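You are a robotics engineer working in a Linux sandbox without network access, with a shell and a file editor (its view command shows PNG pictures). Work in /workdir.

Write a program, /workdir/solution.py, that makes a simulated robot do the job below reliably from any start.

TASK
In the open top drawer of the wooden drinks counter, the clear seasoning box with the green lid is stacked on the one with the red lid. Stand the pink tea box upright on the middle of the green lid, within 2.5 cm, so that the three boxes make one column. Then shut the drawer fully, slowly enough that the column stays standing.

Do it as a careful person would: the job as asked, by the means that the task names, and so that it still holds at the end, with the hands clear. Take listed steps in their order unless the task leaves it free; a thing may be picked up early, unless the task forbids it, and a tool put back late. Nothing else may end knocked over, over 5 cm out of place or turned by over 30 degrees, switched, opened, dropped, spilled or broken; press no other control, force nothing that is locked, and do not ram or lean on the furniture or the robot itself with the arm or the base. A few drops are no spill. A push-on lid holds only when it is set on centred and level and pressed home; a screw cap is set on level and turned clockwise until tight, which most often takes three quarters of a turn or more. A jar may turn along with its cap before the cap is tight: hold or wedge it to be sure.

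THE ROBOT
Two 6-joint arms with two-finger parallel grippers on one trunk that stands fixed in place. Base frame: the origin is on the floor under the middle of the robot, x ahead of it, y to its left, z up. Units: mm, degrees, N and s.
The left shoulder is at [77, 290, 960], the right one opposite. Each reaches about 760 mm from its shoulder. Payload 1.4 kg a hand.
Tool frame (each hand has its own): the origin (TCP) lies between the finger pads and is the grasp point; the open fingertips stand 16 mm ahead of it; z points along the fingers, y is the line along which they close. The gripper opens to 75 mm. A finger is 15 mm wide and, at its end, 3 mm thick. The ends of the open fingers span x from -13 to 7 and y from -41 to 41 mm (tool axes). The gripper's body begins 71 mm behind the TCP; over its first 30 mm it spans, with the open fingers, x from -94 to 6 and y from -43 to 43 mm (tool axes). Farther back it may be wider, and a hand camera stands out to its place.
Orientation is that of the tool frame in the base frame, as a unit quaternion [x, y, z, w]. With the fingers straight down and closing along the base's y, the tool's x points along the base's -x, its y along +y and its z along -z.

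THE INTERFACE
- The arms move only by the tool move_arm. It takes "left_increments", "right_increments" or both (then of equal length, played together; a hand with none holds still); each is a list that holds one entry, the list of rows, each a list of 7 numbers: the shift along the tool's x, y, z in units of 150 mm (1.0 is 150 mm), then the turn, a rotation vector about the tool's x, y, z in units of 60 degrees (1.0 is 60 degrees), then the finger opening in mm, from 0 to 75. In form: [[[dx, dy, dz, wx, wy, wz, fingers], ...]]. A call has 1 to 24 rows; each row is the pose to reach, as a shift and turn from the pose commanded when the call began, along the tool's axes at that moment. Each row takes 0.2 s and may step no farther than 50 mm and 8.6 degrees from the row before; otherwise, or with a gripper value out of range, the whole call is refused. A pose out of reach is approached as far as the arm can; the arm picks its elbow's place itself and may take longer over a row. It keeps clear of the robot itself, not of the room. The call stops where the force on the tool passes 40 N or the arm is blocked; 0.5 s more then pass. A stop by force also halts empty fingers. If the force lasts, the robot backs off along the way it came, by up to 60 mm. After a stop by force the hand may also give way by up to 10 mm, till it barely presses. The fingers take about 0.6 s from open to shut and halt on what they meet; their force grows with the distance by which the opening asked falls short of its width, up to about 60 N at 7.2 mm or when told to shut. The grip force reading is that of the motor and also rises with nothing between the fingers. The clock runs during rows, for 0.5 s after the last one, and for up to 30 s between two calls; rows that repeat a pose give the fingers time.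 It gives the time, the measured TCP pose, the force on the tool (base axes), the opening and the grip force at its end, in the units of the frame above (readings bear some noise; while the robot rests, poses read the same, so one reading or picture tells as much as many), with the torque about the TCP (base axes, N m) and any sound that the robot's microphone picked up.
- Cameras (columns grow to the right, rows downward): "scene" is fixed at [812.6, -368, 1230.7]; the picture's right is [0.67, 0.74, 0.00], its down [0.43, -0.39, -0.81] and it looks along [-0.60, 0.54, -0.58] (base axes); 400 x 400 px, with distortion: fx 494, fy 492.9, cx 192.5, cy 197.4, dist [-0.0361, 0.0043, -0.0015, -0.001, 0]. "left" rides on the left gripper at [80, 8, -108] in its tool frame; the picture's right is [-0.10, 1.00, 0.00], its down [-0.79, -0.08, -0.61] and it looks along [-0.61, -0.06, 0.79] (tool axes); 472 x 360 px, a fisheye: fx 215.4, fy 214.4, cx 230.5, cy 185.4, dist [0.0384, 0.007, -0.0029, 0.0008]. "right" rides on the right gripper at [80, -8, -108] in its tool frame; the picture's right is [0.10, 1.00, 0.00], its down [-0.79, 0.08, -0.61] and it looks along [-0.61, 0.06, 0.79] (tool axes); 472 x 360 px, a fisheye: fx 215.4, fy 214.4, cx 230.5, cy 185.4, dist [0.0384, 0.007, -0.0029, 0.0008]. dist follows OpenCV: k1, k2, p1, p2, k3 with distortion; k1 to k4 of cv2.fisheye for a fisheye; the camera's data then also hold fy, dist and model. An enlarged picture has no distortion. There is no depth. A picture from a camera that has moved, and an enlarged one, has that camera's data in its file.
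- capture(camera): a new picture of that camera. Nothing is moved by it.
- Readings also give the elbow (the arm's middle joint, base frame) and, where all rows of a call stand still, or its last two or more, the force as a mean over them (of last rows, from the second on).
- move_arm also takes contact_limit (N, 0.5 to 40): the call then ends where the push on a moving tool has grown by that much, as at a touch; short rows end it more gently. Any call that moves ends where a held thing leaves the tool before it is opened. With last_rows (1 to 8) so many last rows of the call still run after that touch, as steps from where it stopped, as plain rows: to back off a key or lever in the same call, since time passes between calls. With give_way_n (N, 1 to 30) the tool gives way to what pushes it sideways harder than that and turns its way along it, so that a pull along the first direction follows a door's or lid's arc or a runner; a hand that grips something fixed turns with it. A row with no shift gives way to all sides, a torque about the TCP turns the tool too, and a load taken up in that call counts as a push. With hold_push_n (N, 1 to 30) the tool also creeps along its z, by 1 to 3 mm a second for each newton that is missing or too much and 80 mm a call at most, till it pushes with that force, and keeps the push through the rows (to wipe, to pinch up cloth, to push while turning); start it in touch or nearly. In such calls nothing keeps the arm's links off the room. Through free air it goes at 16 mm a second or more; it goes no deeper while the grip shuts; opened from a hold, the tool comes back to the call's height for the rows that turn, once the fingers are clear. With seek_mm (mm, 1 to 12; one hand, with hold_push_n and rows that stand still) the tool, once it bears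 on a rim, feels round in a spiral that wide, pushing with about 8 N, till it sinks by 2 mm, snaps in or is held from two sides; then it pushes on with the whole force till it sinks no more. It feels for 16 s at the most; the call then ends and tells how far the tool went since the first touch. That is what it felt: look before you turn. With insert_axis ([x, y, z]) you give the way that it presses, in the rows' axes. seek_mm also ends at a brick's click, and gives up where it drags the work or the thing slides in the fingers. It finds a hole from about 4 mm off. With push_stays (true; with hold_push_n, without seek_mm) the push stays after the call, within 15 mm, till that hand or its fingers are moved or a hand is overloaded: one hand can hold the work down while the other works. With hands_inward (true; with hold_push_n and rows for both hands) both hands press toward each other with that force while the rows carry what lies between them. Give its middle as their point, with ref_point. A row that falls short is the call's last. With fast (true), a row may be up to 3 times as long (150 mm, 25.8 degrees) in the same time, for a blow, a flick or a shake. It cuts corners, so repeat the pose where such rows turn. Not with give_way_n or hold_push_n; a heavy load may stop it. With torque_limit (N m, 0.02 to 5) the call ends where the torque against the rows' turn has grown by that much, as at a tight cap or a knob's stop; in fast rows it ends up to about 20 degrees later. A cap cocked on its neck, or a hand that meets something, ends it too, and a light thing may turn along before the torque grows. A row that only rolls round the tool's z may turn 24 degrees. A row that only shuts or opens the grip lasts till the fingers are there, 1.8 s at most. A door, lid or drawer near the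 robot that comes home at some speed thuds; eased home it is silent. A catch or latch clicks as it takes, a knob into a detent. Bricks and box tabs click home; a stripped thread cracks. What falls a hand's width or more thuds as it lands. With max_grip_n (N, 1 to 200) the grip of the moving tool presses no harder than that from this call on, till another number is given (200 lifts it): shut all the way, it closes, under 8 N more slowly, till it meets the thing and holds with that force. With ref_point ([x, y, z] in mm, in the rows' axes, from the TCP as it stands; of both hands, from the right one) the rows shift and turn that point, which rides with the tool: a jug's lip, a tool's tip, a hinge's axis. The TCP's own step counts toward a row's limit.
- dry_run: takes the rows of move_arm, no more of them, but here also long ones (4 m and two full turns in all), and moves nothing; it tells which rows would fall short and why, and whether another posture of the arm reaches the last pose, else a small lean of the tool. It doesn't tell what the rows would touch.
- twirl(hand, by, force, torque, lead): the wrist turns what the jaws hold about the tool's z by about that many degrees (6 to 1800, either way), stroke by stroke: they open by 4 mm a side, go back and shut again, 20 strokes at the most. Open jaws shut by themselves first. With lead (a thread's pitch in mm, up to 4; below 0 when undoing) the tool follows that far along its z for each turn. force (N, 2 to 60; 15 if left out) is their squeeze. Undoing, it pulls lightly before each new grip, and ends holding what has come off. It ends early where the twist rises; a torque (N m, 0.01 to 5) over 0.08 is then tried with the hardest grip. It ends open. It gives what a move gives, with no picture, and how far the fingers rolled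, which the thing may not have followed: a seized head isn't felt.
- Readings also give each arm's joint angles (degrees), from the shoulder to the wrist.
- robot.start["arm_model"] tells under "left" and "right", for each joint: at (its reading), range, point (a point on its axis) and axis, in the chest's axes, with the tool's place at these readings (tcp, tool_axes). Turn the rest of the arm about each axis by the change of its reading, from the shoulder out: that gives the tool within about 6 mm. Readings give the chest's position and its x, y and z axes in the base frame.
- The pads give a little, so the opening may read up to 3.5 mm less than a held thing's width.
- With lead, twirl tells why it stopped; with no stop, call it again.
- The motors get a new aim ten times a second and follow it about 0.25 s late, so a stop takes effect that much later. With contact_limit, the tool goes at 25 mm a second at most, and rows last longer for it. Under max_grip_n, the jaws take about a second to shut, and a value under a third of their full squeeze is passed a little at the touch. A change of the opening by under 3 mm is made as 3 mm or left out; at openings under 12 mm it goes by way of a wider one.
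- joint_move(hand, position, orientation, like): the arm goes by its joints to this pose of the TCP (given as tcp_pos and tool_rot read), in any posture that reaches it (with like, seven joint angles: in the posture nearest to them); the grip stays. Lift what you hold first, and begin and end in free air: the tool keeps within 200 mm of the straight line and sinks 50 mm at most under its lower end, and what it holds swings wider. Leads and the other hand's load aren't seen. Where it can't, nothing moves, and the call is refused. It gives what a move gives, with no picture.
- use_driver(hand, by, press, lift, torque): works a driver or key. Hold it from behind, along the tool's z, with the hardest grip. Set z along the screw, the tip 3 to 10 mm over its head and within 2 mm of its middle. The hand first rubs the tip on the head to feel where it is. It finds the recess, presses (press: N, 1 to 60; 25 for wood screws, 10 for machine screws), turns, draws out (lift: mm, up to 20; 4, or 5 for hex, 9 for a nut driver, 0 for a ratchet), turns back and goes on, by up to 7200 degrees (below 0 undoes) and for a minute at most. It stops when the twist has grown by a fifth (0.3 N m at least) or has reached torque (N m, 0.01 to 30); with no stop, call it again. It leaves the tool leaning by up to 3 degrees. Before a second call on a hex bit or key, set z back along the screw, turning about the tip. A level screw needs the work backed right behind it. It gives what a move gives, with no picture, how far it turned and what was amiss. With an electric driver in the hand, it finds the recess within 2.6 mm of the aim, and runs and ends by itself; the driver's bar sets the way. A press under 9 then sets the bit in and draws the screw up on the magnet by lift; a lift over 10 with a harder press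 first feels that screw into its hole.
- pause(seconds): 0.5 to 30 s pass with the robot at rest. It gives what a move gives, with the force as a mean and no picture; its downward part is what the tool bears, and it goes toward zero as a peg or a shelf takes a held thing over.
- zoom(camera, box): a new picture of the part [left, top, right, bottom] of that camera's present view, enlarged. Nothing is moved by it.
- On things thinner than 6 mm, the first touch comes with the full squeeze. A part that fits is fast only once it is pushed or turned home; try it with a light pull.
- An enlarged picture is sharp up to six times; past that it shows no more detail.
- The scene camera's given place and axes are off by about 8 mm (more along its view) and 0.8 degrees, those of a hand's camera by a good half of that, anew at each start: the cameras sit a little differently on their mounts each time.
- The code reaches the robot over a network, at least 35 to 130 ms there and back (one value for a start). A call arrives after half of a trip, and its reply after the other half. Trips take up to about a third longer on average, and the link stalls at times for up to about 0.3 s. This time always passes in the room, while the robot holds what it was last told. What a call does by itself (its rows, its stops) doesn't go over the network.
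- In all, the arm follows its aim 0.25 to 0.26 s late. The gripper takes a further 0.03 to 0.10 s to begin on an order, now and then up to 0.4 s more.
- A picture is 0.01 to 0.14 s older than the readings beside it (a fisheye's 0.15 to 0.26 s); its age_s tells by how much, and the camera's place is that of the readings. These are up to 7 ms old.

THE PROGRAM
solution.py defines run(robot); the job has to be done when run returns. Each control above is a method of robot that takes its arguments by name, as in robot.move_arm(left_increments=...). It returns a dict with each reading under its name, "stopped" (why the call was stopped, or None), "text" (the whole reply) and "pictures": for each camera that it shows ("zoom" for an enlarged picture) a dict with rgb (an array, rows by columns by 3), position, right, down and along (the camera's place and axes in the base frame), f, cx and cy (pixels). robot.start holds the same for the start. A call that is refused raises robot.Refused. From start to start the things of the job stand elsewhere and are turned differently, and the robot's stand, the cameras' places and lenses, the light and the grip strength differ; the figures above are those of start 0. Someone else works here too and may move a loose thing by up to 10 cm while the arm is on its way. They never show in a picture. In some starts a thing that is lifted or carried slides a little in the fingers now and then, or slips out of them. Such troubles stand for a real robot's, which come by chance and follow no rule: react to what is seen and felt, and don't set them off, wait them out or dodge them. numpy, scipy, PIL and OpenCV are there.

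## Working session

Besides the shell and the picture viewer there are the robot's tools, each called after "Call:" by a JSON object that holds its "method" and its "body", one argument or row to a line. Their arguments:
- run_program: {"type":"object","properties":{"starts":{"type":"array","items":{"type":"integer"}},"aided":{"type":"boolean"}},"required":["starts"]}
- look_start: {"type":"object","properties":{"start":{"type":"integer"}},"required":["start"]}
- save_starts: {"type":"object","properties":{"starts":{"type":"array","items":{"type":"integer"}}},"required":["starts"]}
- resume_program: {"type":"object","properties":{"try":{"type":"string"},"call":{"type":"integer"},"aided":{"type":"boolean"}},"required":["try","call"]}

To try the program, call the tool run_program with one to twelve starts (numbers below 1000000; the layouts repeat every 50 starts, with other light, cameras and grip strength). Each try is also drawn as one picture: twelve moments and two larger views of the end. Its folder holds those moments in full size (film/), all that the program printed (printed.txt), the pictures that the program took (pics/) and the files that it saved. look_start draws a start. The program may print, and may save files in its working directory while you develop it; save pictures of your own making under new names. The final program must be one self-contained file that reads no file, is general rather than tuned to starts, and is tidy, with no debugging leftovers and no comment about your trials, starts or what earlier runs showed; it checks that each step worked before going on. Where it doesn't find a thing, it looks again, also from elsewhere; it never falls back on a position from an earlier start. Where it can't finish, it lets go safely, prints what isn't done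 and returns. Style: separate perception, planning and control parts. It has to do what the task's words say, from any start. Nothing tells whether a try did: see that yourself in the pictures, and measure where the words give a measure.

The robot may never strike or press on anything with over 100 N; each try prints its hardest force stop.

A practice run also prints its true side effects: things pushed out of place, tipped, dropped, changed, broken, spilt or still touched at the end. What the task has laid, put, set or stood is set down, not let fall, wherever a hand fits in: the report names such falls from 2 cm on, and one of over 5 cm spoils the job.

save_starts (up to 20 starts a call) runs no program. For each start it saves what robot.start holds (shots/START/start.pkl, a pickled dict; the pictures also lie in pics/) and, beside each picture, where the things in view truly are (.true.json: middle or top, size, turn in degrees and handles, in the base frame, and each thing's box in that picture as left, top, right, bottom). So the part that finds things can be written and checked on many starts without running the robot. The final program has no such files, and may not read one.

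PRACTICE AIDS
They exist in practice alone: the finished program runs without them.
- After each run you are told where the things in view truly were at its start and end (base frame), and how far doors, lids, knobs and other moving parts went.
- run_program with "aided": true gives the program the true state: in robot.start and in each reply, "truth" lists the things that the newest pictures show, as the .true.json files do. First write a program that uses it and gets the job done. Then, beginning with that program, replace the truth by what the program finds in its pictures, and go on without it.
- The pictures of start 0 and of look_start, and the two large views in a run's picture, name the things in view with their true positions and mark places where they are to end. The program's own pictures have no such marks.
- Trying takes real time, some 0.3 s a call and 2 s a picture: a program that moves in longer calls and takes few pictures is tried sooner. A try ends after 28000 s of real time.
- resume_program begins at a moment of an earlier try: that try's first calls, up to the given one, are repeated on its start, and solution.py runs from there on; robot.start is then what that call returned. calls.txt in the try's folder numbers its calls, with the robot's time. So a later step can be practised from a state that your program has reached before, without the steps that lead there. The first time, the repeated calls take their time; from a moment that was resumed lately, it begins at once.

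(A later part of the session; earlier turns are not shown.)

```bash
cd /workdir && cat src/b_perception.py src/c_find.py
```

```text
# ======================================================================================
# Perception
# ======================================================================================

COLOUR_OF = {"panel": "wood", "lid": "green", "tea": "pink", "left wall": "light",
             "right wall": "light", "worktop": "not wood", "fingers": "dark"}
LEAST_STEP = {"wood": 0.07, "not wood": 0.07, "green": 0.06, "pink": 0.018, "light": 0.05, "dark": 0.07}


class View:
    """A picture with its lens, its colour maps and the part that the hand leaves free."""

    def __init__(self, picture):
        left, _, right = np.linalg.svd(np.array([picture["right"], picture["down"], picture["along"]]).T)
        self.pose = pose(picture["position"], left @ right)
        self.focal = np.array([picture["f"], picture.get("fy", picture["f"])])
        self.middle = np.array([picture["cx"], picture["cy"]])
        self.fisheye = picture.get("model") == "fisheye"
        self.dist = np.array(picture.get("dist", np.zeros(5)), float)
        self.rgb = picture["rgb"]
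        red, green, blue = cv2.GaussianBlur(self.rgb.astype(np.float32), (0, 0), 0.8).transpose(2, 0, 1)
        bright = (red + green + blue) / 3 + 12
        self.free = np.zeros(bright.shape, np.uint8)
        self.free[2:-2, 2:-2] = 1
        if self.fisheye:
            rows, columns = np.indices(bright.shape)
            self.free[np.hypot(columns - self.middle[0], rows - self.middle[1]) > 1.05 * self.focal[0]] = 0
        magenta, warm = ((red + blue) / 2 - green) / bright, (red - blue) / bright
        magenta -= np.median(magenta[self.free > 0])
        warm -= np.percentile(warm[self.free > 0], 35)
        self.magenta, self.warm = magenta, warm
        wood = np.clip(warm, 0, 0.9) * np.clip((0.2 - np.abs(magenta + 0.03)) / 0.08, 0, 1)
        self.maps = {"pink": np.clip(magenta, -0.02, 0.22), "green": np.clip(-magenta, 0.03, 0.8),
                     "wood": wood, "not wood": -wood, "light": np.log(bright), "dark": -np.log(bright)}

    def pixels(self, points):
        """Pixels of points given in the camera's frame."""
        k = self.dist
        if self.fisheye:
            radius = np.hypot(points[..., 0], points[..., 1]) + 1e-9
            angle = np.arctan2(radius, points[..., 2])
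            square = angle * angle
            bent = angle * (1 + square * (k[0] + square * (k[1] + square * (k[2] + square * k[3]))))
            flat = points[..., :2] * (bent / radius)[..., None]
        else:
            flat = points[..., :2] / np.maximum(points[..., 2:], 1e-3)
            square = np.minimum((flat * flat).sum(-1, keepdims=True), 2.0)
            flat = flat * (1 + square * (k[0] + square * k[1]) + 2 * (flat @ k[[3, 2]])[..., None]) + square * k[[3, 2]]
        return flat * self.focal + self.middle

    def rays(self, pixels):
        """Directions in the camera's frame of these pixels."""
        flat = (np.asarray(pixels, float) - self.middle) / self.focal
        guess = flat.copy()
        for _ in range(5):
            radius = np.linalg.norm(guess, axis=-1, keepdims=True) + 1e-9
            rays = np.concatenate([guess, radius / np.tan(radius) if self.fisheye else radius ** 0], -1)
            guess += flat - (self.pixels(rays) - self.middle) / self.focal
        return rays

    @staticmethod
    def sample(image, pixels):
        grid = np.clip(pixels, -9, 2000).astype(np.float32).reshape(pixels.shape[0], -1, 2)
        return cv2.remap(image, grid, None, cv2.INTER_LINEAR,
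                         borderMode=cv2.BORDER_REPLICATE).reshape(pixels.shape[:-1])

    def shows(self, pixels):
        return self.sample(self.free, pixels) > 0

    def share(self, colour):
        """How surely each pixel has the colour of the lid, the tea box or the wood (0 to 1)."""
        if colour == "green":
            return np.clip((-self.magenta - 0.22) / 0.1, 0, 1)
        if colour == "pink":
            return np.clip((self.magenta - 0.055) / 0.04, 0, 1) * (self.magenta < 0.4)
        return np.clip((self.maps["wood"] - 0.22) / 0.2, 0, 1)

    def mask_hand(self, mount, gap):
        """Mark the fingers and the hand, given the camera's pose in the tool frame."""
        shift = (0, (gap - OPEN) / 2, 0)
        finger = np.vstack([FINGER_INNER[::-1], [(2, 39, TIP + 1)], FINGER_OUTER, [(6, 62, -75), (-60, 30, -75)]])
        finger = finger + shift
        body = [(6, -60, -60), (6, 60, -60), (6, 60, -72), (6, 35, -140), (6, -35, -140), (6, -60, -72)]
        covered = np.zeros_like(self.free)
        for polygon in (finger, finger * (1, -1, 1), np.array(body, float)):
            dense = np.linspace(polygon, np.roll(polygon, -1, 0), 6, axis=1).reshape(-1, 3)
            cv2.fillPoly(covered, [self.pixels(transform(inverse(mount), dense)).round().astype(np.int32)], 1)
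        reach = 2 * int(self.focal[0] / 50) + 1
        self.free[cv2.dilate(covered, np.ones((reach, reach), np.uint8)) > 0] = 0


def block_edges(name, block):
    """Edges of a block to look for: (start, end, a point on their inner side), in its own frame."""
    eye, half = inverse(block.pose)[:3, 3], block.half
    if name.endswith("wall"):
        if eye[2] < half[2] + 25:
            return []
        return [(half * (-1, side, 1), half * (0.3, side, 1), half * (0, 0, 1)) for side in (-1, 1)]
    if name == "worktop":
        return [(half * (-1, -1, -1), half * (-1, 1, -1), half * (-1, 0, 1))]
    edges = []
    for along in range(3):
        first, second = (along + 1) % 3, (along + 2) % 3
        for a, b in itertools.product((-1, 1), repeat=2):
            if (a * eye[first] > half[first]) != (b * eye[second] > half[second]):
                ends = np.zeros((2, 3))
                ends[:, first], ends[:, second], ends[:, along] = a, b, (-1, 1)
                edges.append((*(ends * half), np.zeros(3)))
    return edges


def finger_edges():
    edges = []
    for side in ((1, 1, 1), (1, -1, 1)):
        for line, inward in ((FINGER_OUTER, (0, -5, 0)), (FINGER_INNER, (0, 5, 0))):
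            line = np.array(line, float)
            edges += [(a * side, b * side, (a + inward) * side) for a, b in zip(line, line[1:])]
        edges.append((np.array((6, 38.3, TIP)) * side, np.array((6, 40.3, TIP)) * side, np.array((6, 39, 0)) * side))
    return edges


class Outline:
    """Points along the visible edges of blocks that are given in the camera's frame."""

    def __init__(self, view, blocks):
        self.view = view
        self.points, pixels, normals, weights, names = {}, [], [], [], []
        for name, block in blocks.items():
            if name not in COLOUR_OF:
                continue
            edges = finger_edges() if name == "fingers" else block_edges(name, block)
            if not edges:
                continue
            local, step, inner = self._along(edges, 2.0 if name == "fingers" else 4.0)
            points = transform(block.pose, local)
            at = view.pixels(points)
            tangent = view.pixels(transform(block.pose, local + step)) - at
            spacing = np.linalg.norm(tangent, axis=1) + 1e-9
            normal = tangent[:, ::-1] * (1, -1) / spacing[:, None]
            inward = view.pixels(transform(block.pose, local + 0.02 * inner)) - at
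            normal *= -np.sign((inward * normal).sum(1))[:, None]
            seen = (points[:, 2] > 5) & view.shows(at) & (spacing > 0.5)
            for other, obstacle in blocks.items():
                if other not in (name, "fingers"):
                    seen &= obstacle.entry(points) > 1 - 4 / np.linalg.norm(points, axis=1)
            if seen.any():
                self.points[name] = local[seen]
                pixels.append(at[seen])
                normals.append(normal[seen])
                weights.append(np.minimum(spacing[seen] / 8, 1))
                names += [name] * seen.sum()
        self.names = np.array(names)
        if names:
            self.pixels, self.normals, self.weights = np.vstack(pixels), np.vstack(normals), np.hstack(weights)

    @staticmethod
    def _along(edges, spacing):
        points, steps, inner = [], [], []
        for start, end, inside in edges:
            count = max(1, int(np.linalg.norm(end - start) / spacing))
            step = (end - start) / count
            points.append(start + step * (np.arange(count) + 0.5)[:, None])
            steps.append(np.tile(step, (count, 1)))
            inner.append(inside - points[-1])
        return np.vstack(points), np.vstack(steps), np.vstack(inner)

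    def placed(self, blocks):
        return np.vstack([transform(blocks[name].pose, local) for name, local in self.points.items()])

    def contrast(self, inner, outer):
        """Fall of each point's colour from inner to outer pixels, in its least steps."""
        fall = np.zeros(inner.shape[:-1])
        for name in self.points:
            own, colour = self.names == name, COLOUR_OF[name]
            image = self.view.maps[colour]
            fall[own] = (View.sample(image, inner[own]) - View.sample(image, outer[own])) / LEAST_STEP[colour]
        return fall * (self.view.shows(inner) & self.view.shows(outer))

    def search(self, radius):
        """Offset along its normal of the picture's edge at each point; nan where there is none."""
        offsets = np.arange(-radius - 0.5, radius + 0.6, 0.5)
        normal = self.normals[:, None]
        line = self.pixels[:, None] + offsets[:, None] * normal
        aside = normal[..., ::-1] * (1.5, -1.5)
        fall = sum(self.contrast(line + k * aside - normal, line + k * aside + normal) for k in (-1, 0, 1)) / 3
        before, peak, after = fall[:, :-2], fall[:, 1:-1], fall[:, 2:]
        merit = np.where((peak >= before) & (peak > after) & (peak > 1), peak, 0)
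        best = np.argmax(merit * np.exp(-(offsets[1:-1] / radius) ** 2), axis=1)
        rows = np.arange(len(best))
        before, peak, after = before[rows, best], peak[rows, best], after[rows, best]
        fine = 0.25 * (before - after) / np.minimum(before - 2 * peak + after, -1e-9)
        return np.where(merit[rows, best] > 0, offsets[1:-1][best] + fine, np.nan)


@dataclass
class Fit:
    """Fitted values, and for each body the edge length (px) due to be seen and the part that was."""
    values: np.ndarray
    due: dict = field(default_factory=dict)
    found: dict = field(default_factory=dict)

    def support(self, name):
        return self.found.get(name, 0.0) / max(self.due.get(name, 0.0), 1.0)

    def confirms(self, name, least=0.6):
        return self.found.get(name, 0.0) > 50 and self.support(name) > least

    def denies(self, name):
        return self.due.get(name, 0.0) > 80 and self.support(name) < 0.6


def fit_edges(view, scene, spread, radii, start=None):
    """Values near zero (by spread) for which the blocks of scene(values) lie on the picture's edges."""
    spread = np.array(spread, float)
    values = np.zeros(len(spread)) if start is None else np.array(start, float)
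    loose = np.flatnonzero(spread)
    for radius in radii:
        blocks = scene(values)
        outline = Outline(view, blocks)
        if not outline.points:
            return Fit(values)
        offsets = outline.search(radius)
        hit = np.isfinite(offsets)
        slopes = np.zeros((len(offsets), len(loose)))
        for column, index in enumerate(loose):
            changed = values + 0.01 * (np.arange(len(values)) == index)
            moved = view.pixels(outline.placed(scene(changed))) - outline.pixels
            slopes[:, column] = (moved * outline.normals).sum(1) / 0.01
        slopes, prior, step = slopes[hit], spread[loose] ** -2, np.zeros(len(loose))
        for scale in np.geomspace(radius, max(0.7, radius / 4), 5):
            weights = outline.weights[hit] / (1 + ((offsets[hit] - slopes @ step) / scale) ** 2) ** 2
            step = np.linalg.solve(slopes.T @ (slopes * weights[:, None]) + np.diag(prior),
                                   slopes.T @ (weights * offsets[hit]) - prior * values[loose])
        values[loose] += step
    fit, outline = Fit(values), Outline(view, scene(values))
    if outline.points:
        close = np.abs(outline.search(3)) < 2.0
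        for name in outline.points:
            lengths = 8 * outline.weights * (outline.names == name)
            fit.due[name], fit.found[name] = lengths.sum(), lengths[close].sum()
    return fit


def find_mount(picture, tool):
    """Pose of a hand's camera in its tool frame, from the outline of the open fingers."""
    view = View(picture)
    given = inverse(tool) @ view.pose

    def scene(values):
        return {"fingers": Block(inverse(nudged(given, values)), np.zeros(3))}

    spread = (3, 3, 3, 0.4, 0.4, 0.4)
    fits = [fit_edges(view, scene, spread, (8, 6, 4, 3, 2), (0, y, z, 0, 0, 0))
            for y, z in ((0, 0), (-4, -3), (4, -3), (-4, 3), (4, 3))]
    best = max(fits, key=lambda fit: fit.support("fingers"))
    return nudged(given, best.values) if best.confirms("fingers") else None


def seen_from(camera, layout):
    """The layout's blocks in the frame of a camera that stands at this pose in the base frame."""
    into = inverse(camera) @ layout.frame
    return {name: block.moved(into) for name, block in layout.blocks().items()}


def drawer_candidates(view, camera, count=6):
    """Likely drawer poses: a wooden strip at the panel's height, with the green lid behind it."""
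    cell, reach = 4.0, 100
    xs, ys = np.meshgrid(np.arange(-100, 1100, cell), np.arange(-800, 800, cell))

    def plan(colour, height):
        points = transform(inverse(camera), np.stack([xs, ys, np.full(xs.shape, height)], -1))
        pixels = view.pixels(points)
        seen = view.shows(pixels) & (points[..., 2] > 0)
        return (View.sample(view.share(colour), pixels) * seen).astype(np.float32), seen.astype(np.float32)

    wood, seen = plan("wood", PANEL_TOP)
    wood -= 0.5 * seen
    green = cv2.blur(plan("green", LID_TOP)[0], (13, 13))
    green = np.minimum(2 * cv2.dilate(green, np.ones((45, 45), np.uint8)), 1)
    dx, dy = np.meshgrid(*[np.arange(-reach, reach + 1) * cell] * 2)
    found = []
    for yaw in range(-110, 111, 3):
        cos, sin = np.cos(np.radians(yaw)), np.sin(np.radians(yaw))
        u, v = cos * dx + sin * dy, np.abs(cos * dy - sin * dx)
        strip = (u >= 0) & (u <= PANEL_THICK)
        regions = ((1.0, strip & (v < PANEL_HALF)), (-0.3, strip & (v > PANEL_HALF + 8) & (v < PANEL_HALF + 40)),
                   (-0.6, (u > 28) & (u < 50) & (v < INNER_HALF)), (-0.4, (u > 50) & (u < 230) & (v < 130)))
        kernel = sum(weight * region / region.sum() for weight, region in regions).astype(np.float32)
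        score = cv2.filter2D(wood, -1, kernel, borderType=cv2.BORDER_CONSTANT)
        score += 0.5 * np.roll(green, (-round(140 * sin / cell), -round(140 * cos / cell)), (0, 1))
        score[(np.hypot(xs, ys) > 750) | (xs * cos + ys * sin < 50)] = -9
        best = np.unravel_index(score.argmax(), score.shape)
        found.append((score[best], np.array([xs[best], ys[best], yaw], float)))
    chosen = []
    for _, drawer in sorted(found, key=lambda item: -item[0]):
        if all(np.hypot(*(drawer - other)[:2]) > 25 or abs(drawer[2] - other[2]) > 5 for other in chosen):
            chosen.append(drawer)
    return chosen[:count]


def search_block(view, camera, layout, name, rests):
    """Best (score, place, size, foot) for the lid or the tea box, of the rests (size, foot) it may have."""
    into = inverse(camera) @ layout.frame
    eye = inverse(into)
    share = view.share(COLOUR_OF[name]) * view.free
    pixels = np.argwhere(view.free[::2, ::2])[:, ::-1] * 2
    rays, shares = view.rays(pixels), share[pixels[:, 1], pixels[:, 0]]
    others = [block for other, block in seen_from(camera, layout).items()
              if other not in (name, "floor") and not (name == "lid" and other == "stack")]
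    hidden_from = np.min([block.entry(rays) for block in others], axis=0)
    downward = rays @ eye[:3, :3].T
    labels = cv2.connectedComponents((share > 0.5).astype(np.uint8))[1][pixels[:, 1], pixels[:, 0]]
    best = None
    for size, foot in rests:
        half = np.array(size) / 2
        depth = (foot + 1.5 * half[2] - eye[2, 3]) / np.minimum(downward[:, 2], -1e-3)
        spots = eye[:2, 3] + downward[:, :2] * depth[:, None]
        inside = (np.abs(spots[:, 1]) < INNER_HALF + 25) & (np.abs(spots[:, 0] - 200) < 210) & (depth > 0)
        areas = np.bincount(labels[inside & (labels > 0)], minlength=1)
        for label in np.argsort(-areas)[:2]:
            if areas[label] < 25:
                continue
            middle = spots[inside & (labels == label)].mean(0)
            near = np.flatnonzero(np.linalg.norm(spots - middle, axis=1) < 170)
            stride = 1 + len(near) // 1200
            near = near[::stride]

            def score(place):
                block = Block(level_pose(*place, foot + half[2]), half)
                corners = block.corners()
                if np.abs(corners[:, 1]).max() > INNER_HALF + 14 or corners[:, 0].min() < INNER_FRONT - 14:
                    return -np.inf
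                hit = block.moved(into).entry(rays[near]) < hidden_from[near]
                return stride * (2 * shares[near][hit] - 1).sum()

            steps = (-36, -18, 0, 18, 36)
            places = [np.array([*(middle + (du, dv)), yaw])
                      for du in steps for dv in steps for yaw in range(-90, 90, 15)]
            place = max(places, key=score)
            for step in (8, 4, 4, 2):
                place = max((place + step * np.array(way) * (1, 1, 0.7)
                             for way in itertools.product((0, -1, 1), repeat=3)), key=score)
            if score(place) > max(15, best[0] * 1.03 if best else 0):
                best = (score(place), place, size, foot)
    return best


def aim_camera(view, camera, layout, span):
    """The camera's pose turned, by up to span, so that the drawer's outlines fit roughly."""
    outline = Outline(view, seen_from(camera, layout))
    if not outline.points:
        return camera
    points = outline.placed(seen_from(camera, layout))
    steps = np.arange(-span, span + 0.1, 1.0)
    turns = np.array(list(itertools.product(steps, steps, steps[::2])))
    moved = view.pixels(np.einsum("kji,nj->nki", Rotation.from_rotvec(turns, degrees=True).as_matrix(), points))
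    across = 0.015 * view.focal[0] * outline.normals[:, None]
    fall = np.clip(outline.contrast(moved - across, moved + across), -4, 4)
    weights = outline.weights * np.where(np.isin(outline.names, ("lid", "tea", "panel")), 1.0, 0.2)
    score = weights @ fall / weights.sum() - 0.002 * (turns ** 2).sum(1)
    return camera @ pose(axes=turn(*turns[score.argmax()]))


def refine(view, camera, layout, camera_spread, drawer_spread=(0, 0, 0), opening_spread=2.0, thing_spread=2.0,
           radii=(8, 6, 4, 3, 2.5)):
    """Camera pose and layout, adjusted within their spreads to the edges in the picture."""
    def changed(values):
        return nudged(camera, values[:6]), replace(
            layout, drawer=layout.drawer + values[6:9], opening=layout.opening + values[9],
            lid=None if layout.lid is None else layout.lid + values[10:13],
            tea=None if layout.tea is None else layout.tea + values[13:16])

    spread = np.r_[np.repeat(camera_spread, 3), drawer_spread, opening_spread,
                   np.array([1, 1, 0.7]) * thing_spread, np.array([2, 2, 1.5]) * thing_spread]
    fit = fit_edges(view, lambda values: seen_from(*changed(values)), spread, radii)
    return (*changed(fit.values), fit)


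def with_lid(view, camera, layout):
    found = search_block(view, camera, replace(layout, tea=None), "lid", [(LID_SIZE, LID_TOP - LID_SIZE[2])])
    return replace(layout, lid=found[1]) if found else layout


def with_tea(view, camera, layout, rests=((TEA_SIZE, FLOOR),)):
    found = search_block(view, camera, layout, "tea", rests)
    return replace(layout, tea=found[1], tea_size=found[2], tea_foot=found[3]) if found else layout


def find_drawer(view, camera, spread):
    """The layout and the camera's pose from one picture and nothing else, or None."""
    best = None
    for drawer in drawer_candidates(view, camera):
        layout = with_lid(view, camera, Layout(drawer, 300.0))
        if layout.lid is None:
            continue
        result = refine(view, camera, layout, spread, (20, 20, 4), 30, 10, (10, 8, 6, 4, 3, 2.5))
        fit = result[2]
        merit = sum(fit.found.values()) - 0.3 * sum(fit.due.values())
        if fit.confirms("panel", 0.4) and fit.confirms("lid") and (best is None or merit > best[0]):
            best = (merit, result)
```

```bash
cd /workdir && cat devlib.py dbg.py truth.py mont.py t2.py kin.py; cat solution.py
```

```text
import numpy as np, pickle
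from scipy.spatial.transform import Rotation as Rot
def unit(v): v=np.asarray(v,float); return v/np.linalg.norm(v)
def tool_axes(yaw,lean=0.0):
    """fingers down, body side (-x) toward yaw; lean>0: fingers point toward yaw"""
    R=np.diag([-1.,1,-1])
    return Rot.from_euler('z',yaw,degrees=True).as_matrix()@Rot.from_euler('y',-lean,degrees=True).as_matrix()@R
class Dev:
    def __init__(s,robot):
        s.r=robot;s.last=robot.start;s.log=[('start',robot.start)];s.grip={'left':75,'right':75}
        s.cmd={h:s.pose(h) for h in('left','right')}
    def pose(s,h): return np.array(s.last[h+'_tcp_pos']),Rot.from_quat(s.last[h+'_tool_rot']).as_matrix()
    def rec(s,tag,r):
        s.log.append((tag,r))
        if 'left_tcp_pos' in r: s.last=r
        return r
    def move(s,h,p,R=None,grip=None,step=30,ang=6,hold=0,tag='move',**kw):
        p0,R0=s.cmd[h]
        if R is None:R=R0
        if grip is not None:s.grip[h]=grip
        p=np.array(p,float)
        while True:
            p0,R0=s.cmd[h]
            d=R0.T@(p-p0);w=Rot.from_matrix(R0.T@R).as_rotvec(degrees=True)
            n=max(1,int(np.ceil(max(np.linalg.norm(d)/step,np.linalg.norm(w)/ang))))
            m=min(n,24-hold)
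            rows=[[*map(float,d*k/n/150),*map(float,w*k/n/60),float(s.grip[h])] for k in range(1,m+1)]
            rows+=[rows[-1]]*hold
            r=s.rec(tag,s.r.move_arm(**{h+'_increments':[rows]},**kw))
            s.cmd[h]=(p0+R0@d*m/n,R0@Rot.from_rotvec(w*m/n,degrees=True).as_matrix())
            pm,Rm=s.pose(h)
            print(tag,h,'t',r['t'],'cmd',s.cmd[h][0].round(1),'err',(pm-s.cmd[h][0]).round(1),Rot.from_matrix(Rm@s.cmd[h][1].T).as_rotvec(degrees=True).round(1),'F',r[h+'_wrist_force'],'gap',r[h+'_finger_gap'],r[h+'_grasp_force'],'stop',r['stopped'],'pics',list(r.get('pictures',{})))
            if r['stopped']:
                print(r['text']);s.cmd[h]=s.pose(h);return r
            if m==n:return r
    def cap(s,c,tag=None): return s.rec(tag or 'cap_'+c,s.r.capture(camera=c))
    def zoom(s,c,box,tag=None): return s.rec(tag or 'zoom_'+c,s.r.zoom(camera=c,box=box))
    def save(s): pickle.dump(s.log,open('log.pkl','wb'))
def tru(r,name):
    return [t for t in (r['truth']['things'] if isinstance(r['truth'],dict) else r['truth']) if t['name']==name][0]
LIM=np.array([[-148,173],[-88,118],[2,175],[-88,88],[2,178],[-118,118.]])
def ik(hand,p,R):
    side=1 if hand=='left' else -1
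    p=np.asarray(p,float);W=p-R@np.array([44,0,166.2])-[60,300*side,960]
    phi=np.arctan2(W[...,1],W[...,0]);c,s=np.cos(phi),np.sin(phi)
    rad=lambda a:(c*a[...,0]+s*a[...,1],-s*a[...,0]+c*a[...,1],a[...,2])
    zx,zy,zz=rad(R[...,:,2]);pitch=np.arctan2(-zx,-zz);a=np.arcsin(np.clip(zy,-1,1))
    xx,xy,xz=rad(-R[...,:,0]);yx,yy,yz=rad(R[...,:,1])
    b=np.arctan2(-(yx*np.cos(pitch)-yz*np.sin(pitch)),xx*np.cos(pitch)-xz*np.sin(pitch))
    r=np.hypot(W[...,0],W[...,1])+74*np.sin(pitch)-20;h=W[...,2]+74*np.cos(pitch);D=np.hypot(r,h)
    q2=np.degrees(np.arctan2(r,h)-np.arccos(np.clip((264**2+D*D-252.24**2)/(2*264*D),-1,1)))
    q3=180-np.degrees(np.arccos(np.clip((264**2+252.24**2-D*D)/(2*264*252.24),-1,1)))+13.76
    q=np.stack([-side*np.degrees(phi),q2,q3,np.degrees(pitch)+180-q2-q3,90+side*np.degrees(a),side*np.degrees(b)],-1)
    margin=np.minimum(np.minimum(q-LIM[:,0],LIM[:,1]-q).min(-1),(516.2-D)/2)
    return q,margin
from sol import *
import sol
from truth import *
from mont import mont
np.set_printoptions(suppress=True,precision=1,linewidth=170)
def toolpose(r,h): return pose(r[h+'_tcp_pos'],Rotation.from_quat(r[h+'_tool_rot']).as_matrix())
def draw(view,blocks,s=2):
    im=cv2.resize(np.ascontiguousarray(view.rgb[...,::-1]),None,fx=s,fy=s,interpolation=cv2.INTER_CUBIC)
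    o=Outline(view,blocks)
    if o.points:
        off=o.search(3)
        for p,f in zip(o.pixels,off):
            cv2.circle(im,tuple(((p+.5)*s).astype(int).tolist()),1,(255,255,0) if abs(f)<2 else (0,0,255),-1)
    return im
def truelayout(T):
    d=T['top drawer of the drinks counter'];u=-np.array(d['axis']);u/=np.linalg.norm(u);H=np.array(d['handles'][0])+28*u
    yaw=np.degrees(np.arctan2(u[1],u[0]));L=Layout(np.array([H[0],H[1],yaw]),d['now']);inv=inverse(L.frame)
    if 'lid of the sugar box' in T:L.lid=np.array([*transform(inv,T['lid of the sugar box']['centre'])[:2],wrap(T['sugar box']['yaw']-90-yaw,180) if 'sugar box' in T else 0])
    if 'lotus tea box' in T:t=T['lotus tea box'];L.tea=np.array([*transform(inv,t['centre'])[:2],wrap(t['yaw']-yaw,180)])
    return L
import json,numpy as np,pickle
def truth(i):
    T={}
    for c in ['scene','left','right']:
        for t in json.load(open(f'shots/{i}/pics/000_{c}.true.json'))['things']:
            T.setdefault(t['name'],t)
    return T
def start(i): return pickle.load(open(f'shots/{i}/start.pkl','rb'))
import sys,cv2,numpy as np
def mont(files,out,cols=4,scale=1.0,labels=None):
    ims=[cv2.imread(f) if isinstance(f,str) else f for f in files]
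    ims=[cv2.resize(i,None,fx=scale,fy=scale,interpolation=cv2.INTER_CUBIC) for i in ims]
    h=max(i.shape[0] for i in ims);w=max(i.shape[1] for i in ims)
    rows=(len(ims)+cols-1)//cols
    M=np.zeros((rows*h,cols*w,3),np.uint8)
    for k,i in enumerate(ims):
        r,c=divmod(k,cols);M[r*h:r*h+i.shape[0],c*w:c*w+i.shape[1]]=i
        if labels: cv2.putText(M,str(labels[k]),(c*w+4,r*h+16),0,0.55,(0,255,255),2)
    cv2.imwrite(out,M)
from dbg import *
import time,sys
ims=[]
for i in range(30):
    S=start(i);TL=truelayout(truth(i));t0=time.time()
    v=View(S['pictures']['scene']);r=find_drawer(v,v.pose,(6,.6))
    if r is None:print(i,'none');ims.append(draw(v,seen_from(v.pose,TL),1));continue
    cam,L,f=r;L=with_tea(v,cam,L);cam,L,f=refine(v,cam,L,(2,.2),(3,3,1),5,4)
    print(i,'dr',L.drawer-TL.drawer,round(L.opening),'lid',L.lid-TL.lid,'tea',None if L.tea is None else L.tea-TL.tea,{k[:5]:round(float(f.support(k)),2) for k in f.due},round(time.time()-t0,1))
    ims.append(draw(v,seen_from(cam,L),1))
mont(ims[:15],'v/a.png',5)
import numpy as np
from scipy.spatial.transform import Rotation as Rot
def rot(axis,deg):
    a=np.radians(deg);x,y,z=axis;K=np.array([[0,-z,y],[z,0,-x],[-y,x,0]])
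    return np.eye(3)+np.sin(a)*K+(1-np.cos(a))*K@K
class Kin:
    def __init__(s,start,hand):
        m=start['arm_model'][hand];idx=[0,1,3,4,5,6];c=np.array(start['chest position'])
        s.at=np.array(m['at'])[idx];s.lim=np.array(m['range'])[idx];s.pt=np.array(m['point'])[idx]+c
        s.ax=np.array(m['axis'])[idx];s.ax/=np.linalg.norm(s.ax,axis=1)[:,None];s.tcp=np.array(m['tcp'])+c;s.R=np.array(m['tool_axes']).T
    def fk(s,q):
        R=np.eye(3);t=np.zeros(3);P=[];A=[]
        for k in range(6):
            P.append(R@s.pt[k]+t);A.append(R@s.ax[k]);Rk=rot(s.ax[k],q[k]-s.at[k])
            t=t+R@(s.pt[k]-Rk@s.pt[k]);R=R@Rk
        return R@s.tcp+t,R@s.R,np.array(P),np.array(A)
import numpy as np, pickle
from scipy.spatial.transform import Rotation as Rot
def unit(v): v=np.asarray(v,float); return v/np.linalg.norm(v)
def tool_axes(yaw,lean=0.0):
    """fingers down, body side (-x) toward yaw; lean>0: fingers point toward yaw"""
    R=np.diag([-1.,1,-1])
    return Rot.from_euler('z',yaw,degrees=True).as_matrix()@Rot.from_euler('y',-lean,degrees=True).as_matrix()@R
class Dev:
    def __init__(s,robot):
        s.r=robot;s.last=robot.start;s.log=[('start',robot.start)];s.grip={'left':75,'right':75}
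        s.cmd={h:s.pose(h) for h in('left','right')}
    def pose(s,h): return np.array(s.last[h+'_tcp_pos']),Rot.from_quat(s.last[h+'_tool_rot']).as_matrix()
    def rec(s,tag,r):
        s.log.append((tag,r))
        if 'left_tcp_pos' in r: s.last=r
        return r
    def move(s,h,p,R=None,grip=None,step=30,ang=6,hold=0,tag='move',**kw):
        p0,R0=s.cmd[h]
        if R is None:R=R0
        if grip is not None:s.grip[h]=grip
        p=np.array(p,float)
        while True:
            p0,R0=s.cmd[h]
            d=R0.T@(p-p0);w=Rot.from_matrix(R0.T@R).as_rotvec(degrees=True)
            n=max(1,int(np.ceil(max(np.linalg.norm(d)/step,np.linalg.norm(w)/ang))))
            m=min(n,24-hold)
            rows=[[*map(float,d*k/n/150),*map(float,w*k/n/60),float(s.grip[h])] for k in range(1,m+1)]
            rows+=[rows[-1]]*hold
            r=s.rec(tag,s.r.move_arm(**{h+'_increments':[rows]},**kw))
            s.cmd[h]=(p0+R0@d*m/n,R0@Rot.from_rotvec(w*m/n,degrees=True).as_matrix())
            pm,Rm=s.pose(h)
            print(tag,h,'t',r['t'],'cmd',s.cmd[h][0].round(1),'err',(pm-s.cmd[h][0]).round(1),Rot.from_matrix(Rm@s.cmd[h][1].T).as_rotvec(degrees=True).round(1),'F',r[h+'_wrist_force'],'gap',r[h+'_finger_gap'],r[h+'_grasp_force'],'stop',r['stopped'],'pics',list(r.get('pictures',{})))
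            if r['stopped']:
                print(r['text']);s.cmd[h]=s.pose(h);return r
            if m==n:return r
    def cap(s,c,tag=None): return s.rec(tag or 'cap_'+c,s.r.capture(camera=c))
    def zoom(s,c,box,tag=None): return s.rec(tag or 'zoom_'+c,s.r.zoom(camera=c,box=box))
    def save(s): pickle.dump(s.log,open('log.pkl','wb'))
def tru(r,name):
    return [t for t in (r['truth']['things'] if isinstance(r['truth'],dict) else r['truth']) if t['name']==name][0]
LIM=np.array([[-148,173],[-88,118],[2,175],[-88,88],[2,178],[-118,118.]])
def ik(hand,p,R):
    side=1 if hand=='left' else -1
    p=np.asarray(p,float);W=p-R@np.array([44,0,166.2])-[60,300*side,960]
    phi=np.arctan2(W[...,1],W[...,0]);c,s=np.cos(phi),np.sin(phi)
    rad=lambda a:(c*a[...,0]+s*a[...,1],-s*a[...,0]+c*a[...,1],a[...,2])
    zx,zy,zz=rad(R[...,:,2]);pitch=np.arctan2(-zx,-zz);a=np.arcsin(np.clip(zy,-1,1))
    xx,xy,xz=rad(-R[...,:,0]);yx,yy,yz=rad(R[...,:,1])
    b=np.arctan2(-(yx*np.cos(pitch)-yz*np.sin(pitch)),xx*np.cos(pitch)-xz*np.sin(pitch))
    r=np.hypot(W[...,0],W[...,1])+74*np.sin(pitch)-20;h=W[...,2]+74*np.cos(pitch);D=np.hypot(r,h)
    q2=np.degrees(np.arctan2(r,h)-np.arccos(np.clip((264**2+D*D-252.24**2)/(2*264*D),-1,1)))
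    q3=180-np.degrees(np.arccos(np.clip((264**2+252.24**2-D*D)/(2*264*252.24),-1,1)))+13.76
    q=np.stack([-side*np.degrees(phi),q2,q3,np.degrees(pitch)+180-q2-q3,90+side*np.degrees(a),side*np.degrees(b)],-1)
    margin=np.minimum(np.minimum(q-LIM[:,0],LIM[:,1]-q).min(-1),(516.2-D)/2)
    return q,margin
def run(robot):
    D=Dev(robot)
    try:
        tea=np.array(tru(robot.start,'lotus tea box')['centre']);dr=tru(robot.start,'top drawer of the drinks counter')
        u=-unit(dr['axis']);v=np.array([-u[1],u[0],0]);H=np.array(dr['handles'][0]);yaw=np.degrees(np.arctan2(u[1],u[0]))
        W=lambda a,b,z:np.array([*(H+a*u+b*v)[:2],z])
        D.move('right',[250,-330,960]);D.cap('scene')
        def go(h,a,b,z,lean,zoom=True,**kw):
            R=tool_axes(yaw,lean);print(ik(h,W(a,b,z),R))
            D.move(h,W(a,b,z),R,hold=2,**kw);D.cap(h)
            if zoom:D.zoom(h,[116,0,356,240])
        go('left',190,160,900,0)
        go('left',190,150,830,0)
        go('left',200,60,830,15)
        go('left',190,60,760,0)
        go('left',190,60,700,0)
        go('left',190,150,700,0,contact_limit=6)
        D.cap('scene')
        p,R=D.pose('left');D.move('left',p-25*v,grip=0,hold=3);D.cap('left')
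        p,R=D.pose('left');D.move('left',p+80*v,contact_limit=6);D.cap('left');D.zoom('left',[116,0,356,240]);D.cap('scene')
        p,R=D.pose('left');D.move('left',p-40*v)
        go('left',190,80,900,0,grip=75)
        D.move('left',[250,330,960],tool_axes(0))
        go('right',100,-40,900,20)
        go('right',190,20,840,30)
        go('right',200,40,760,20)
    finally: D.save()
```

View /workdir/start0/pics/000_scene.png

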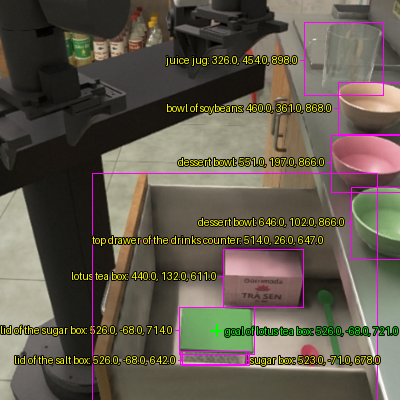

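View /workdir/runs/005_start2/film.png

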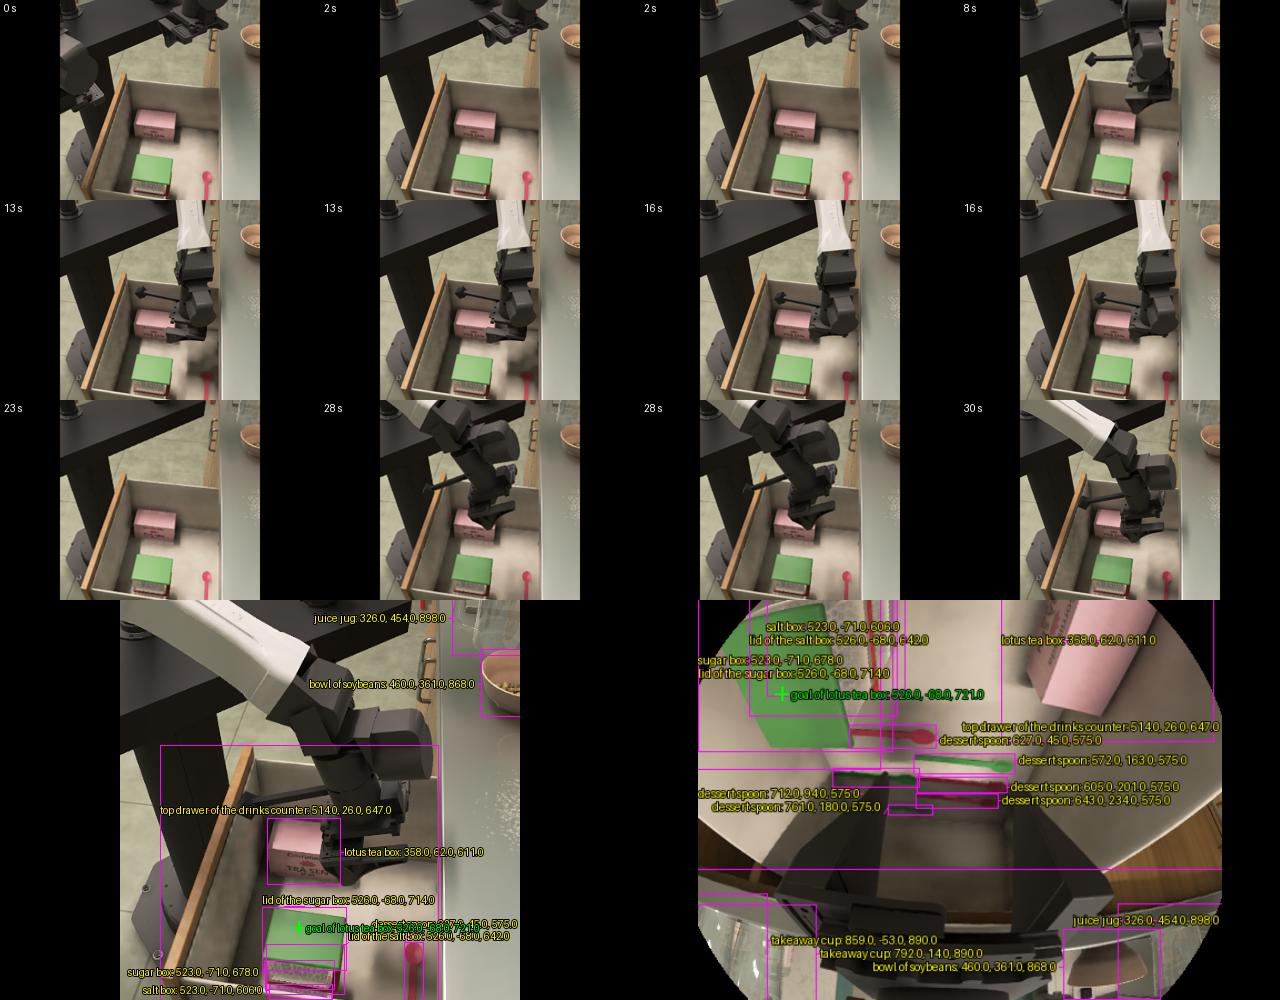

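```bash
cd /workdir && cat runs/005_start2/printed.txt | cut -c1-260 | head -70; cat cal.py; cat b2.py
```

```text
move right t 2.0 cmd [ 250. -330.  960.] err [ 2.  -0.2 -1.6] [-0.3 -0.  -0. ] F [4.6, -0.1, 2.2] gap 75.0 0.0 stop None pics []
(array([22.78282608, 26.39080674, 90.26316415, 63.34602911, 90.        ,
       67.78282608]), np.float64(24.65397088860047))
move left t 4.7 cmd [382.2 120.5 900. ] err [ 0.1 -1.2  0.9] [ 0.   0.3 -0.4] F [2.5, -1.0, 0.0] gap 75.0 0.1 stop None pics []
(array([23.33479679, 33.45515185, 96.17479356, 50.37005459, 90.        ,
       68.33479679]), np.float64(37.629945406271744))
move left t 6.5 cmd [389.3 113.4 830. ] err [1.8 0.4 4.9] [-0.3 -0.7 -0.1] F [0.0, 0.3, 1.4] gap 75.0 0.0 stop None pics []
(array([ 31.35618317,  48.59840374,  68.64525652,  59.1397543 ,
       104.56720403,  75.89378887]), np.float64(28.860245703050822))
move left t 8.5 cmd [460.   56.8 830. ] err [0.3 2.8 2.8] [-0.9 -0.2 -0. ] F [-4.4, 3.6, 0.0] gap 75.0 0.0 stop None pics []
(array([27.32656176, 58.41890058, 68.21779241, 53.36330701, 90.        ,
       72.32656176]), np.float64(28.567611705923497))
move left t 10.3 cmd [452.9  49.8 760. ] err [-0.   0.2  4.8] [ 0.1 -0.2  0.2] F [-4.8, 2.5, 1.4] gap 75.0 0.1 stop None pics []
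(array([27.32656176, 65.60893378, 68.86235629, 45.52870993, 90.        ,
       72.32656176]), np.float64(29.23515500194725))
move left t 11.9 cmd [452.9  49.8 700. ] err [2.  0.6 4.6] [-0.2 -0.4  0. ] F [-0.6, 0.4, 1.3] gap 75.0 0.0 stop None pics []
(array([ 23.33479679,  50.54578765, 101.25189094,  28.20232141,
        90.        ,  68.33479679]), np.float64(49.66520321377949))
move left t 13.1 cmd [389.3 113.4 700. ] err [ 63.  -60.2   0.1] [-0.  -0.3  0.1] F [-1.1, 0.1, -0.1] gap 75.0 0.0 stop stopped in row 1 (left hand): the force on the tool changed by as much as was asked; the commanded pose now lies on the row's line, as far a
t: 13.1
left_tcp_pos: [452.3, 53.2, 700.1]
left_tool_rot: [-0.384, 0.924, -0.001, 0.002]
left_wrist_force: [-1.1, 0.1, -0.1]
left_ft_torque: [0.02, -0.05, -0.04]
left_finger_gap: 75.0
left_grasp_force: 0.0
left_joint angles: [27.1, 64.8, 0.0, 70.6, 44.4, 90.1, 72.2]
left_elbow: [290.0, 182.0, 1072.8]
right_tcp_pos: [251.7, -330.3, 958.1]
right_tool_rot: [0.001, 1.0, 0.001, 0.0]
right_wrist_force: [-0.9, 0.5, 0.2]
right_ft_torque: [0.01, -0.02, -0.01]
right_finger_gap: 75.0
right_grasp_force: 0.0
right_joint angles: [-7.4, -7.3, 0.0, 116.4, 70.9, 89.9, -7.3]
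right_elbow: [46.2, -298.0, 1222.0]
left joints allow a turn about the tool's z of: [200.0, -40.0]
chest position: [-0.1, 0.0, 960.0]
chest axes: [[1.0, 0.0, 0.0], [0.0, 1.0, 0.0], [0.0, 0.0, 1.0]]
stopped in row 1 (left hand): the force on the tool changed by as much as was asked; the commanded pose now lies on the row's line, as far along as the tool got
move left t 14.8 cmd [470.   35.5 700.1] err [ 6.4 -1.7  9.7] [-0.5 -1.2 -0.1] F [-4.1, 2.3, 2.1] gap 0.0 41.4 stop None pics []
move left t 15.9 cmd [419.8  90.4 709.8] err [ 56.  -55.7  -0.3] [-0.4 -0.9 -0.1] F [-2.2, 0.2, 0.8] gap 0.0 40.5 stop stopped in row 1 (left hand): the force on the tool changed by as much as was asked; the commanded pose now lies on the row's line, as far al
t: 15.9
left_tcp_pos: [475.8, 34.7, 709.5]
left_tool_rot: [-0.383, 0.924, -0.007, 0.008]
left_wrist_force: [-2.2, 0.2, 0.8]
left_ft_torque: [0.01, 0.0, 0.01]
left_finger_gap: 0.0
left_grasp_force: 40.5
left_joint angles: [27.7, 69.9, 0.0, 57.3, 51.5, 90.1, 72.7]
left_elbow: [296.9, 175.0, 1051.0]
right_tcp_pos: [251.7, -330.3, 958.1]
right_tool_rot: [0.001, 1.0, 0.001, 0.0]
right_wrist_force: [-0.1, 0.4, -0.4]
right_ft_torque: [0.01, -0.02, -0.01]
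right_finger_gap: 75.0
right_grasp_force: 0.0
right_joint angles: [-7.4, -7.3, 0.0, 116.4, 70.9, 89.9, -7.3]
right_elbow: [46.2, -298.0, 1222.0]
left joints allow a turn about the tool's z of: [200.0, -40.0]
chest position: [-0.1, 0.0, 960.0]
chest axes: [[1.0, 0.0, 0.0], [0.0, 1.0, 0.0], [0.0, 0.0, 1.0]]
stopped in row 1 (left hand): the force on the tool changed by as much as was asked; the commanded pose now lies on the row's line, as far along as the tool got
move left t 17.3 cmd [504.1   6.4 709.5] err [-2.1  3.1  0.3] [ 0.1  0.3 -0.1] F [0.7, 0.4, -0.1] gap 0.0 41.1 stop None pics []
(array([26.56742726, 44.83652044, 60.51555142, 74.64792814, 90.        ,
       71.56742726]), np.float64(13.352071861316176))
move left t 19.7 cmd [438.8  63.9 900. ] err [-1.  -2.8 -7.9] [0.1 0.1 0.3] F [4.5, -2.0, -0.3] gap 75.0 0.0 stop None pics []
move left t 22.8 cmd [250. 330. 960.] err [-0.   1.5 -5.3] [-0.1 -0.6  0.2] F [4.0, 0.3, 0.7] gap 75.0 0.0 stop None pics []
(array([ 27.72531694,  33.5679104 ,  79.05170706,  48.21536936,
        84.17076623, -16.28974706]), np.float64(39.78463064381545))
from dbg import *
import pickle,glob
items=[]
def add(pic,T,tool=None,mount=None,gap=75):
    v=View(pic);cam=v.pose
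    if tool is not None:
        if mount is None:mount=find_mount(pic,tool)
        v.mask_hand(mount,gap);cam=tool@mount
    L=truelayout(T);cam=aim_camera(v,cam,L,2 if tool is None else 7)
    items.append([v,cam,L,cam.copy(),(8,.8) if tool is None else (15,3),tool]);return mount
for i in range(30):
    S=start(i);T=truth(i);add(S['pictures']['scene'],T)
    for h in('left','right'):add(S['pictures'][h],T,toolpose(S,h))
for run,i in[('003_start0',0),('005_start2',2)]:
    Lg=pickle.load(open(f'runs/{run}/log.pkl','rb'));S=Lg[0][1];M={h:find_mount(S['pictures'][h],toolpose(S,h)) for h in('left','right')}
    for t,r in Lg:
        if 'left_tcp_pos' in r:last=r
        if t in('cap_left','cap_right'):h=t[4:];add(r['pictures'][h],truth(i),toolpose(last,h),M[h],last[h+'_finger_gap'])
P=dict(l0=90,l1=69,l2=6,LID_TOP=721,PANEL_THICK=16,PANEL_HALF=183,PANEL_FOOT=562,PANEL_TOP=796,INNER_HALF=171,WALL_THICK=5,WALL_TOP=778,WORKTOP_UNDER=810,OVERHANG=20,du=0,lu=0,t0=130,t1=65,t2=75)
keys=list(P);p=np.array(list(P.values()),float)
def setp(p,L):
    d=dict(zip(keys,p))
    for k in keys:
        if k.isupper():setattr(sol,k,d[k])
    sol.LID_SIZE=(d['l0'],d['l1'],d['l2']);sol.INNER_FRONT=d['PANEL_THICK']+d['WALL_THICK']
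    dr=L.drawer.copy();dr[:2]+=L.frame[:2,0]*d['du']
    return replace(L,drawer=dr,lid=L.lid+[d['lu']-d['du'],0,0],tea=L.tea-[d['du'],0,0],tea_size=(d['t0'],d['t1'],d['t2']))
n=len(p)
for it,rad in enumerate([5,4,3,3,2.5]):
    A=np.diag([.01]*(n-3)+[30]*3);B=np.zeros(n);B[-3:]=30*(np.array([130,65,75])-p[-3:]);used=0;sup=[]
    for I in items:
        v,cam,L,c0,sp,tool=I;Lp=setp(p,L)
        cam,_,f=refine(v,cam,Lp,(10,2),(0,0,0),0,0,(8,6,4,3) if it==0 else (4,3));I[1]=cam
        if not(f.confirms('lid',.5) and f.confirms('tea',.5)):continue
        used+=1;b=seen_from(cam,Lp);o=Outline(v,b);off=o.search(rad);ok=np.isfinite(off);sup.append([f.support(k) for k in('lid','tea','panel','left wall','right wall','worktop')])
        g=lambda bb:((v.pixels(o.placed(bb))-o.pixels)*o.normals).sum(1)
        def placed(bb):
            out=[]
            for k,loc in o.points.items():out.append(transform(bb[k].pose,loc/b[k].half*bb[k].half))
            return ((v.pixels(np.vstack(out))-o.pixels)*o.normals).sum(1)
        Jp=np.array([placed(seen_from(cam,setp(p+.01*np.eye(n)[k],L)))/.01 for k in range(n)]).T[ok];setp(p,L)
        Jc=np.array([placed(seen_from(nudged(cam,.01*np.eye(6)[k]),Lp))/.01 for k in range(6)]).T[ok]
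        r=off[ok];w=np.sqrt(o.weights[ok]/(1+(r/(rad/2))**2)**2);Jp*=w[:,None];Jc*=w[:,None];r=r*w
        Hc=np.linalg.inv(Jc.T@Jc+np.diag(np.repeat(sp,3)**-2.))
        A+=Jp.T@Jp-Jp.T@Jc@Hc@Jc.T@Jp;B+=Jp.T@r-Jp.T@Jc@Hc@Jc.T@r
    p+=np.linalg.solve(A,B);print(used,len(items),np.mean(sup,0)*100,{k:float(round(x,1)) for k,x in zip(keys,p)})
E=np.array([np.r_[(I[1][:3,3]-I[0].pose[:3,3]),turn_vector(I[1][:3,:3]@I[0].pose[:3,:3].T)] for I in items])
for k in range(3):print(np.median(E[k:90:3],0),E[k:90:3].std(0))
print(E[90:])
mont([draw(I[0],seen_from(I[1],setp(p,I[2])),1.3) for I in items[1:3]+items[4:6]+items[91:92]+items[99:103]],'v/a.png',3)
from cam import *;from truth import *
import pickle,json
from scipy.optimize import least_squares
np.set_printoptions(suppress=True,precision=1,linewidth=150)
def frame(i):
    d=truth(i)['top drawer of the drinks counter'];u=-np.array(d['axis']);u/=np.linalg.norm(u);v=np.array([-u[1],u[0],0]);H=np.array([*d['handles'][0][:2],0])
    return H,np.array([u,v,[0,0,1]]).T
def load(f):
    p=json.load(open(f+'.json'));p['rgb']=cv2.imread(f+'.png')[...,::-1];return Cam(p)
d='runs/005_start2/pics/'
H,R=frame(2);tc=(np.array(truth(2)['lotus tea box']['centre'])-H)@R
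X0=dict(u0=28,u1=43,w=182,z1=790,wl=175,wr=-175,zb=773,il=171,ir=-171,ui=48,uc=300,zc=805,a=113,b=207,l0=-110,l1=-40,lz=717)
def model(x):
    g=lambda k:x[list(X0).index(k)]
    P=dict(FLo=[g('u0'),g('w'),g('z1')],FLi=[g('u1'),g('w'),g('z1')],FRo=[g('u0'),-g('w'),g('z1')],FRi=[g('u1'),-g('w'),g('z1')],
     Lmm=[g('a'),g('l0'),g('lz')],Lmp=[g('a'),g('l1'),g('lz')],Lpp=[g('b'),g('l1'),g('lz')],Lpm=[g('b'),g('l0'),g('lz')])
    for n,su,sv in[('mm',-1,-1),('mp',-1,1),('pp',1,1),('pm',1,-1)]:
        P['T'+n]=[tc[0]+65*su,tc[1]+32.5*sv,649];P['B'+n]=[tc[0]+65*su,tc[1]+32.5*sv,574]
    U,V=[1,0,0],[0,1,0]
    Ln=dict(WL=([0,g('wl'),g('zb')],U),WR=([0,g('wr'),g('zb')],U),JL=([0,g('il'),574],U),JR=([0,g('ir'),574],U),JF=([g('ui'),0,574],V),CL=([g('uc'),0,g('zc')],V),CT=([g('uc'),0,840],V))
    return P,Ln
obs=[('011_left',2,(0,0),dict(Tpm=(533,125),Tpp=(632,121),Lmm=(117,121),Lmp=(219,67),Lpp=(283,222),Lpm=(192,250)),dict(WL=[(776,20),(745,200),(690,365)],WR=[(10,245),(100,355),(160,420)],JL=[(601,150),(597,240)],JR=[(160,60),(262,265)],CL=[(60,463),(200,466),(400,462),(560,453),(850,412)],CT=[(400,513),(580,499)])),
('014_left',2,(944,0),dict(Tpm=(1499,239),Tpp=(1610,232),Tmm=(1476,3),Lmm=(1029,212),Lmp=(1133,166),Lpp=(1205,353),Lpm=(1106,368)),dict(WL=[(1812,80),(1780,270),(1715,455)],WR=[(950,410),(1020,495),(1095,565)],JL=[(1572,260),(1568,320)],JR=[(1098,140),(1200,390)],JF=[(1090,93),(1300,28)])),
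('036_right',2,(0,720),dict(FRo=(156,764),FRi=(162,789),FLo=(903,883),FLi=(896,900),Lmm=(364,855),Lmp=(477,859),Lpp=(464,971),Lpm=(370,965),Tpm=(626,936),Tpp=(688,945)),dict(WL=[(850,895),(760,1030),(680,1118)],WR=[(203,795),(245,950),(288,1060)],JL=[(630,970),(605,1020)],JR=[(330,800),(348,950)],CL=[(50,1104),(200,1123),(450,1143),(700,1155),(880,1155)],CT=[(350,1170),(550,1181),(800,1187)])),
('040_right',2,(944,720),dict(Lpm=(1172,871),Lpp=(1302,871),Tpm=(1564,820),Tpp=(1655,848)),dict(WL=[(1860,890),(1750,1005),(1625,1100)],WR=[(955,865),(1040,985),(1120,1065)],JL=[(1590,880),(1530,985)],CL=[(980,1095),(1300,1128),(1480,1138),(1700,1152)],CT=[(1300,1180),(1480,1187),(1800,1188)])),
('015_zoom',1.25,(1180,0),dict(Tmm=(1533,54),Tmp=(1698,17),Tpp=(1647,346),Tpm=(1540,360),Bmm=(1516,100),Lpp=(1281,457)),dict(JL=[(1606,370),(1601,430)])),
('005_zoom',1.25,(0,0),dict(Tmm=(195,154),Tpm=(233,328),Lpp=(63,384)),dict(WL=[(275,20),(297,270),(325,490)],CL=[(250,529),(550,504)],CT=[(250,554),(550,535)])),
('008_zoom',1.25,(590,0),dict(Tmm=(781,126),Tpm=(828,340),Lpp=(622,408)),dict(WL=[(903,20),(917,300),(932,560)])),
]
C=[load(d+o[0]) for o in obs];n=len(X0);x0=np.array(list(X0.values()),float)
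def res(p):
    P,Ln=model(p[:n]);r=[(p[:n]-x0)/50]
    for k,(f,sc,off,o,l) in enumerate(obs):
        c=C[k];dd=p[n+6*k:n+6+6*k];dR=Rot.from_rotvec(dd[3:],degrees=True).as_matrix();pos=c.pos+dd[:3]
        for nme,px in o.items():
            ray=dR@c.rays((np.array(px)-off+.5)/sc-.5)[0];q=R@P[nme]+H-pos
            r.append(np.cross(ray/np.linalg.norm(ray),q/np.linalg.norm(q))*c.f[0])
        for nme,px in l.items():
            ray=c.rays((np.array(px)-off+.5)/sc-.5)@dR.T;nn=np.cross(R@Ln[nme][0]+H-pos,R@Ln[nme][1])
            r.append(ray@nn/np.linalg.norm(nn)/np.linalg.norm(ray,axis=1)*c.f[0])
        r.append(dd/[15,15,15,4,4,4])
    return np.concatenate(r)
s=least_squares(res,np.r_[x0,np.zeros(6*len(obs))],loss='soft_l1')
sd=np.sqrt(np.diag(np.linalg.inv(s.jac.T@s.jac)))
print({k:(float(round(v,1)),float(round(e,1))) for k,v,e in zip(X0,s.x,sd)},tc);print(s.x[n:].reshape(-1,6));print(np.abs(s.fun).max(),s.fun.std())
```

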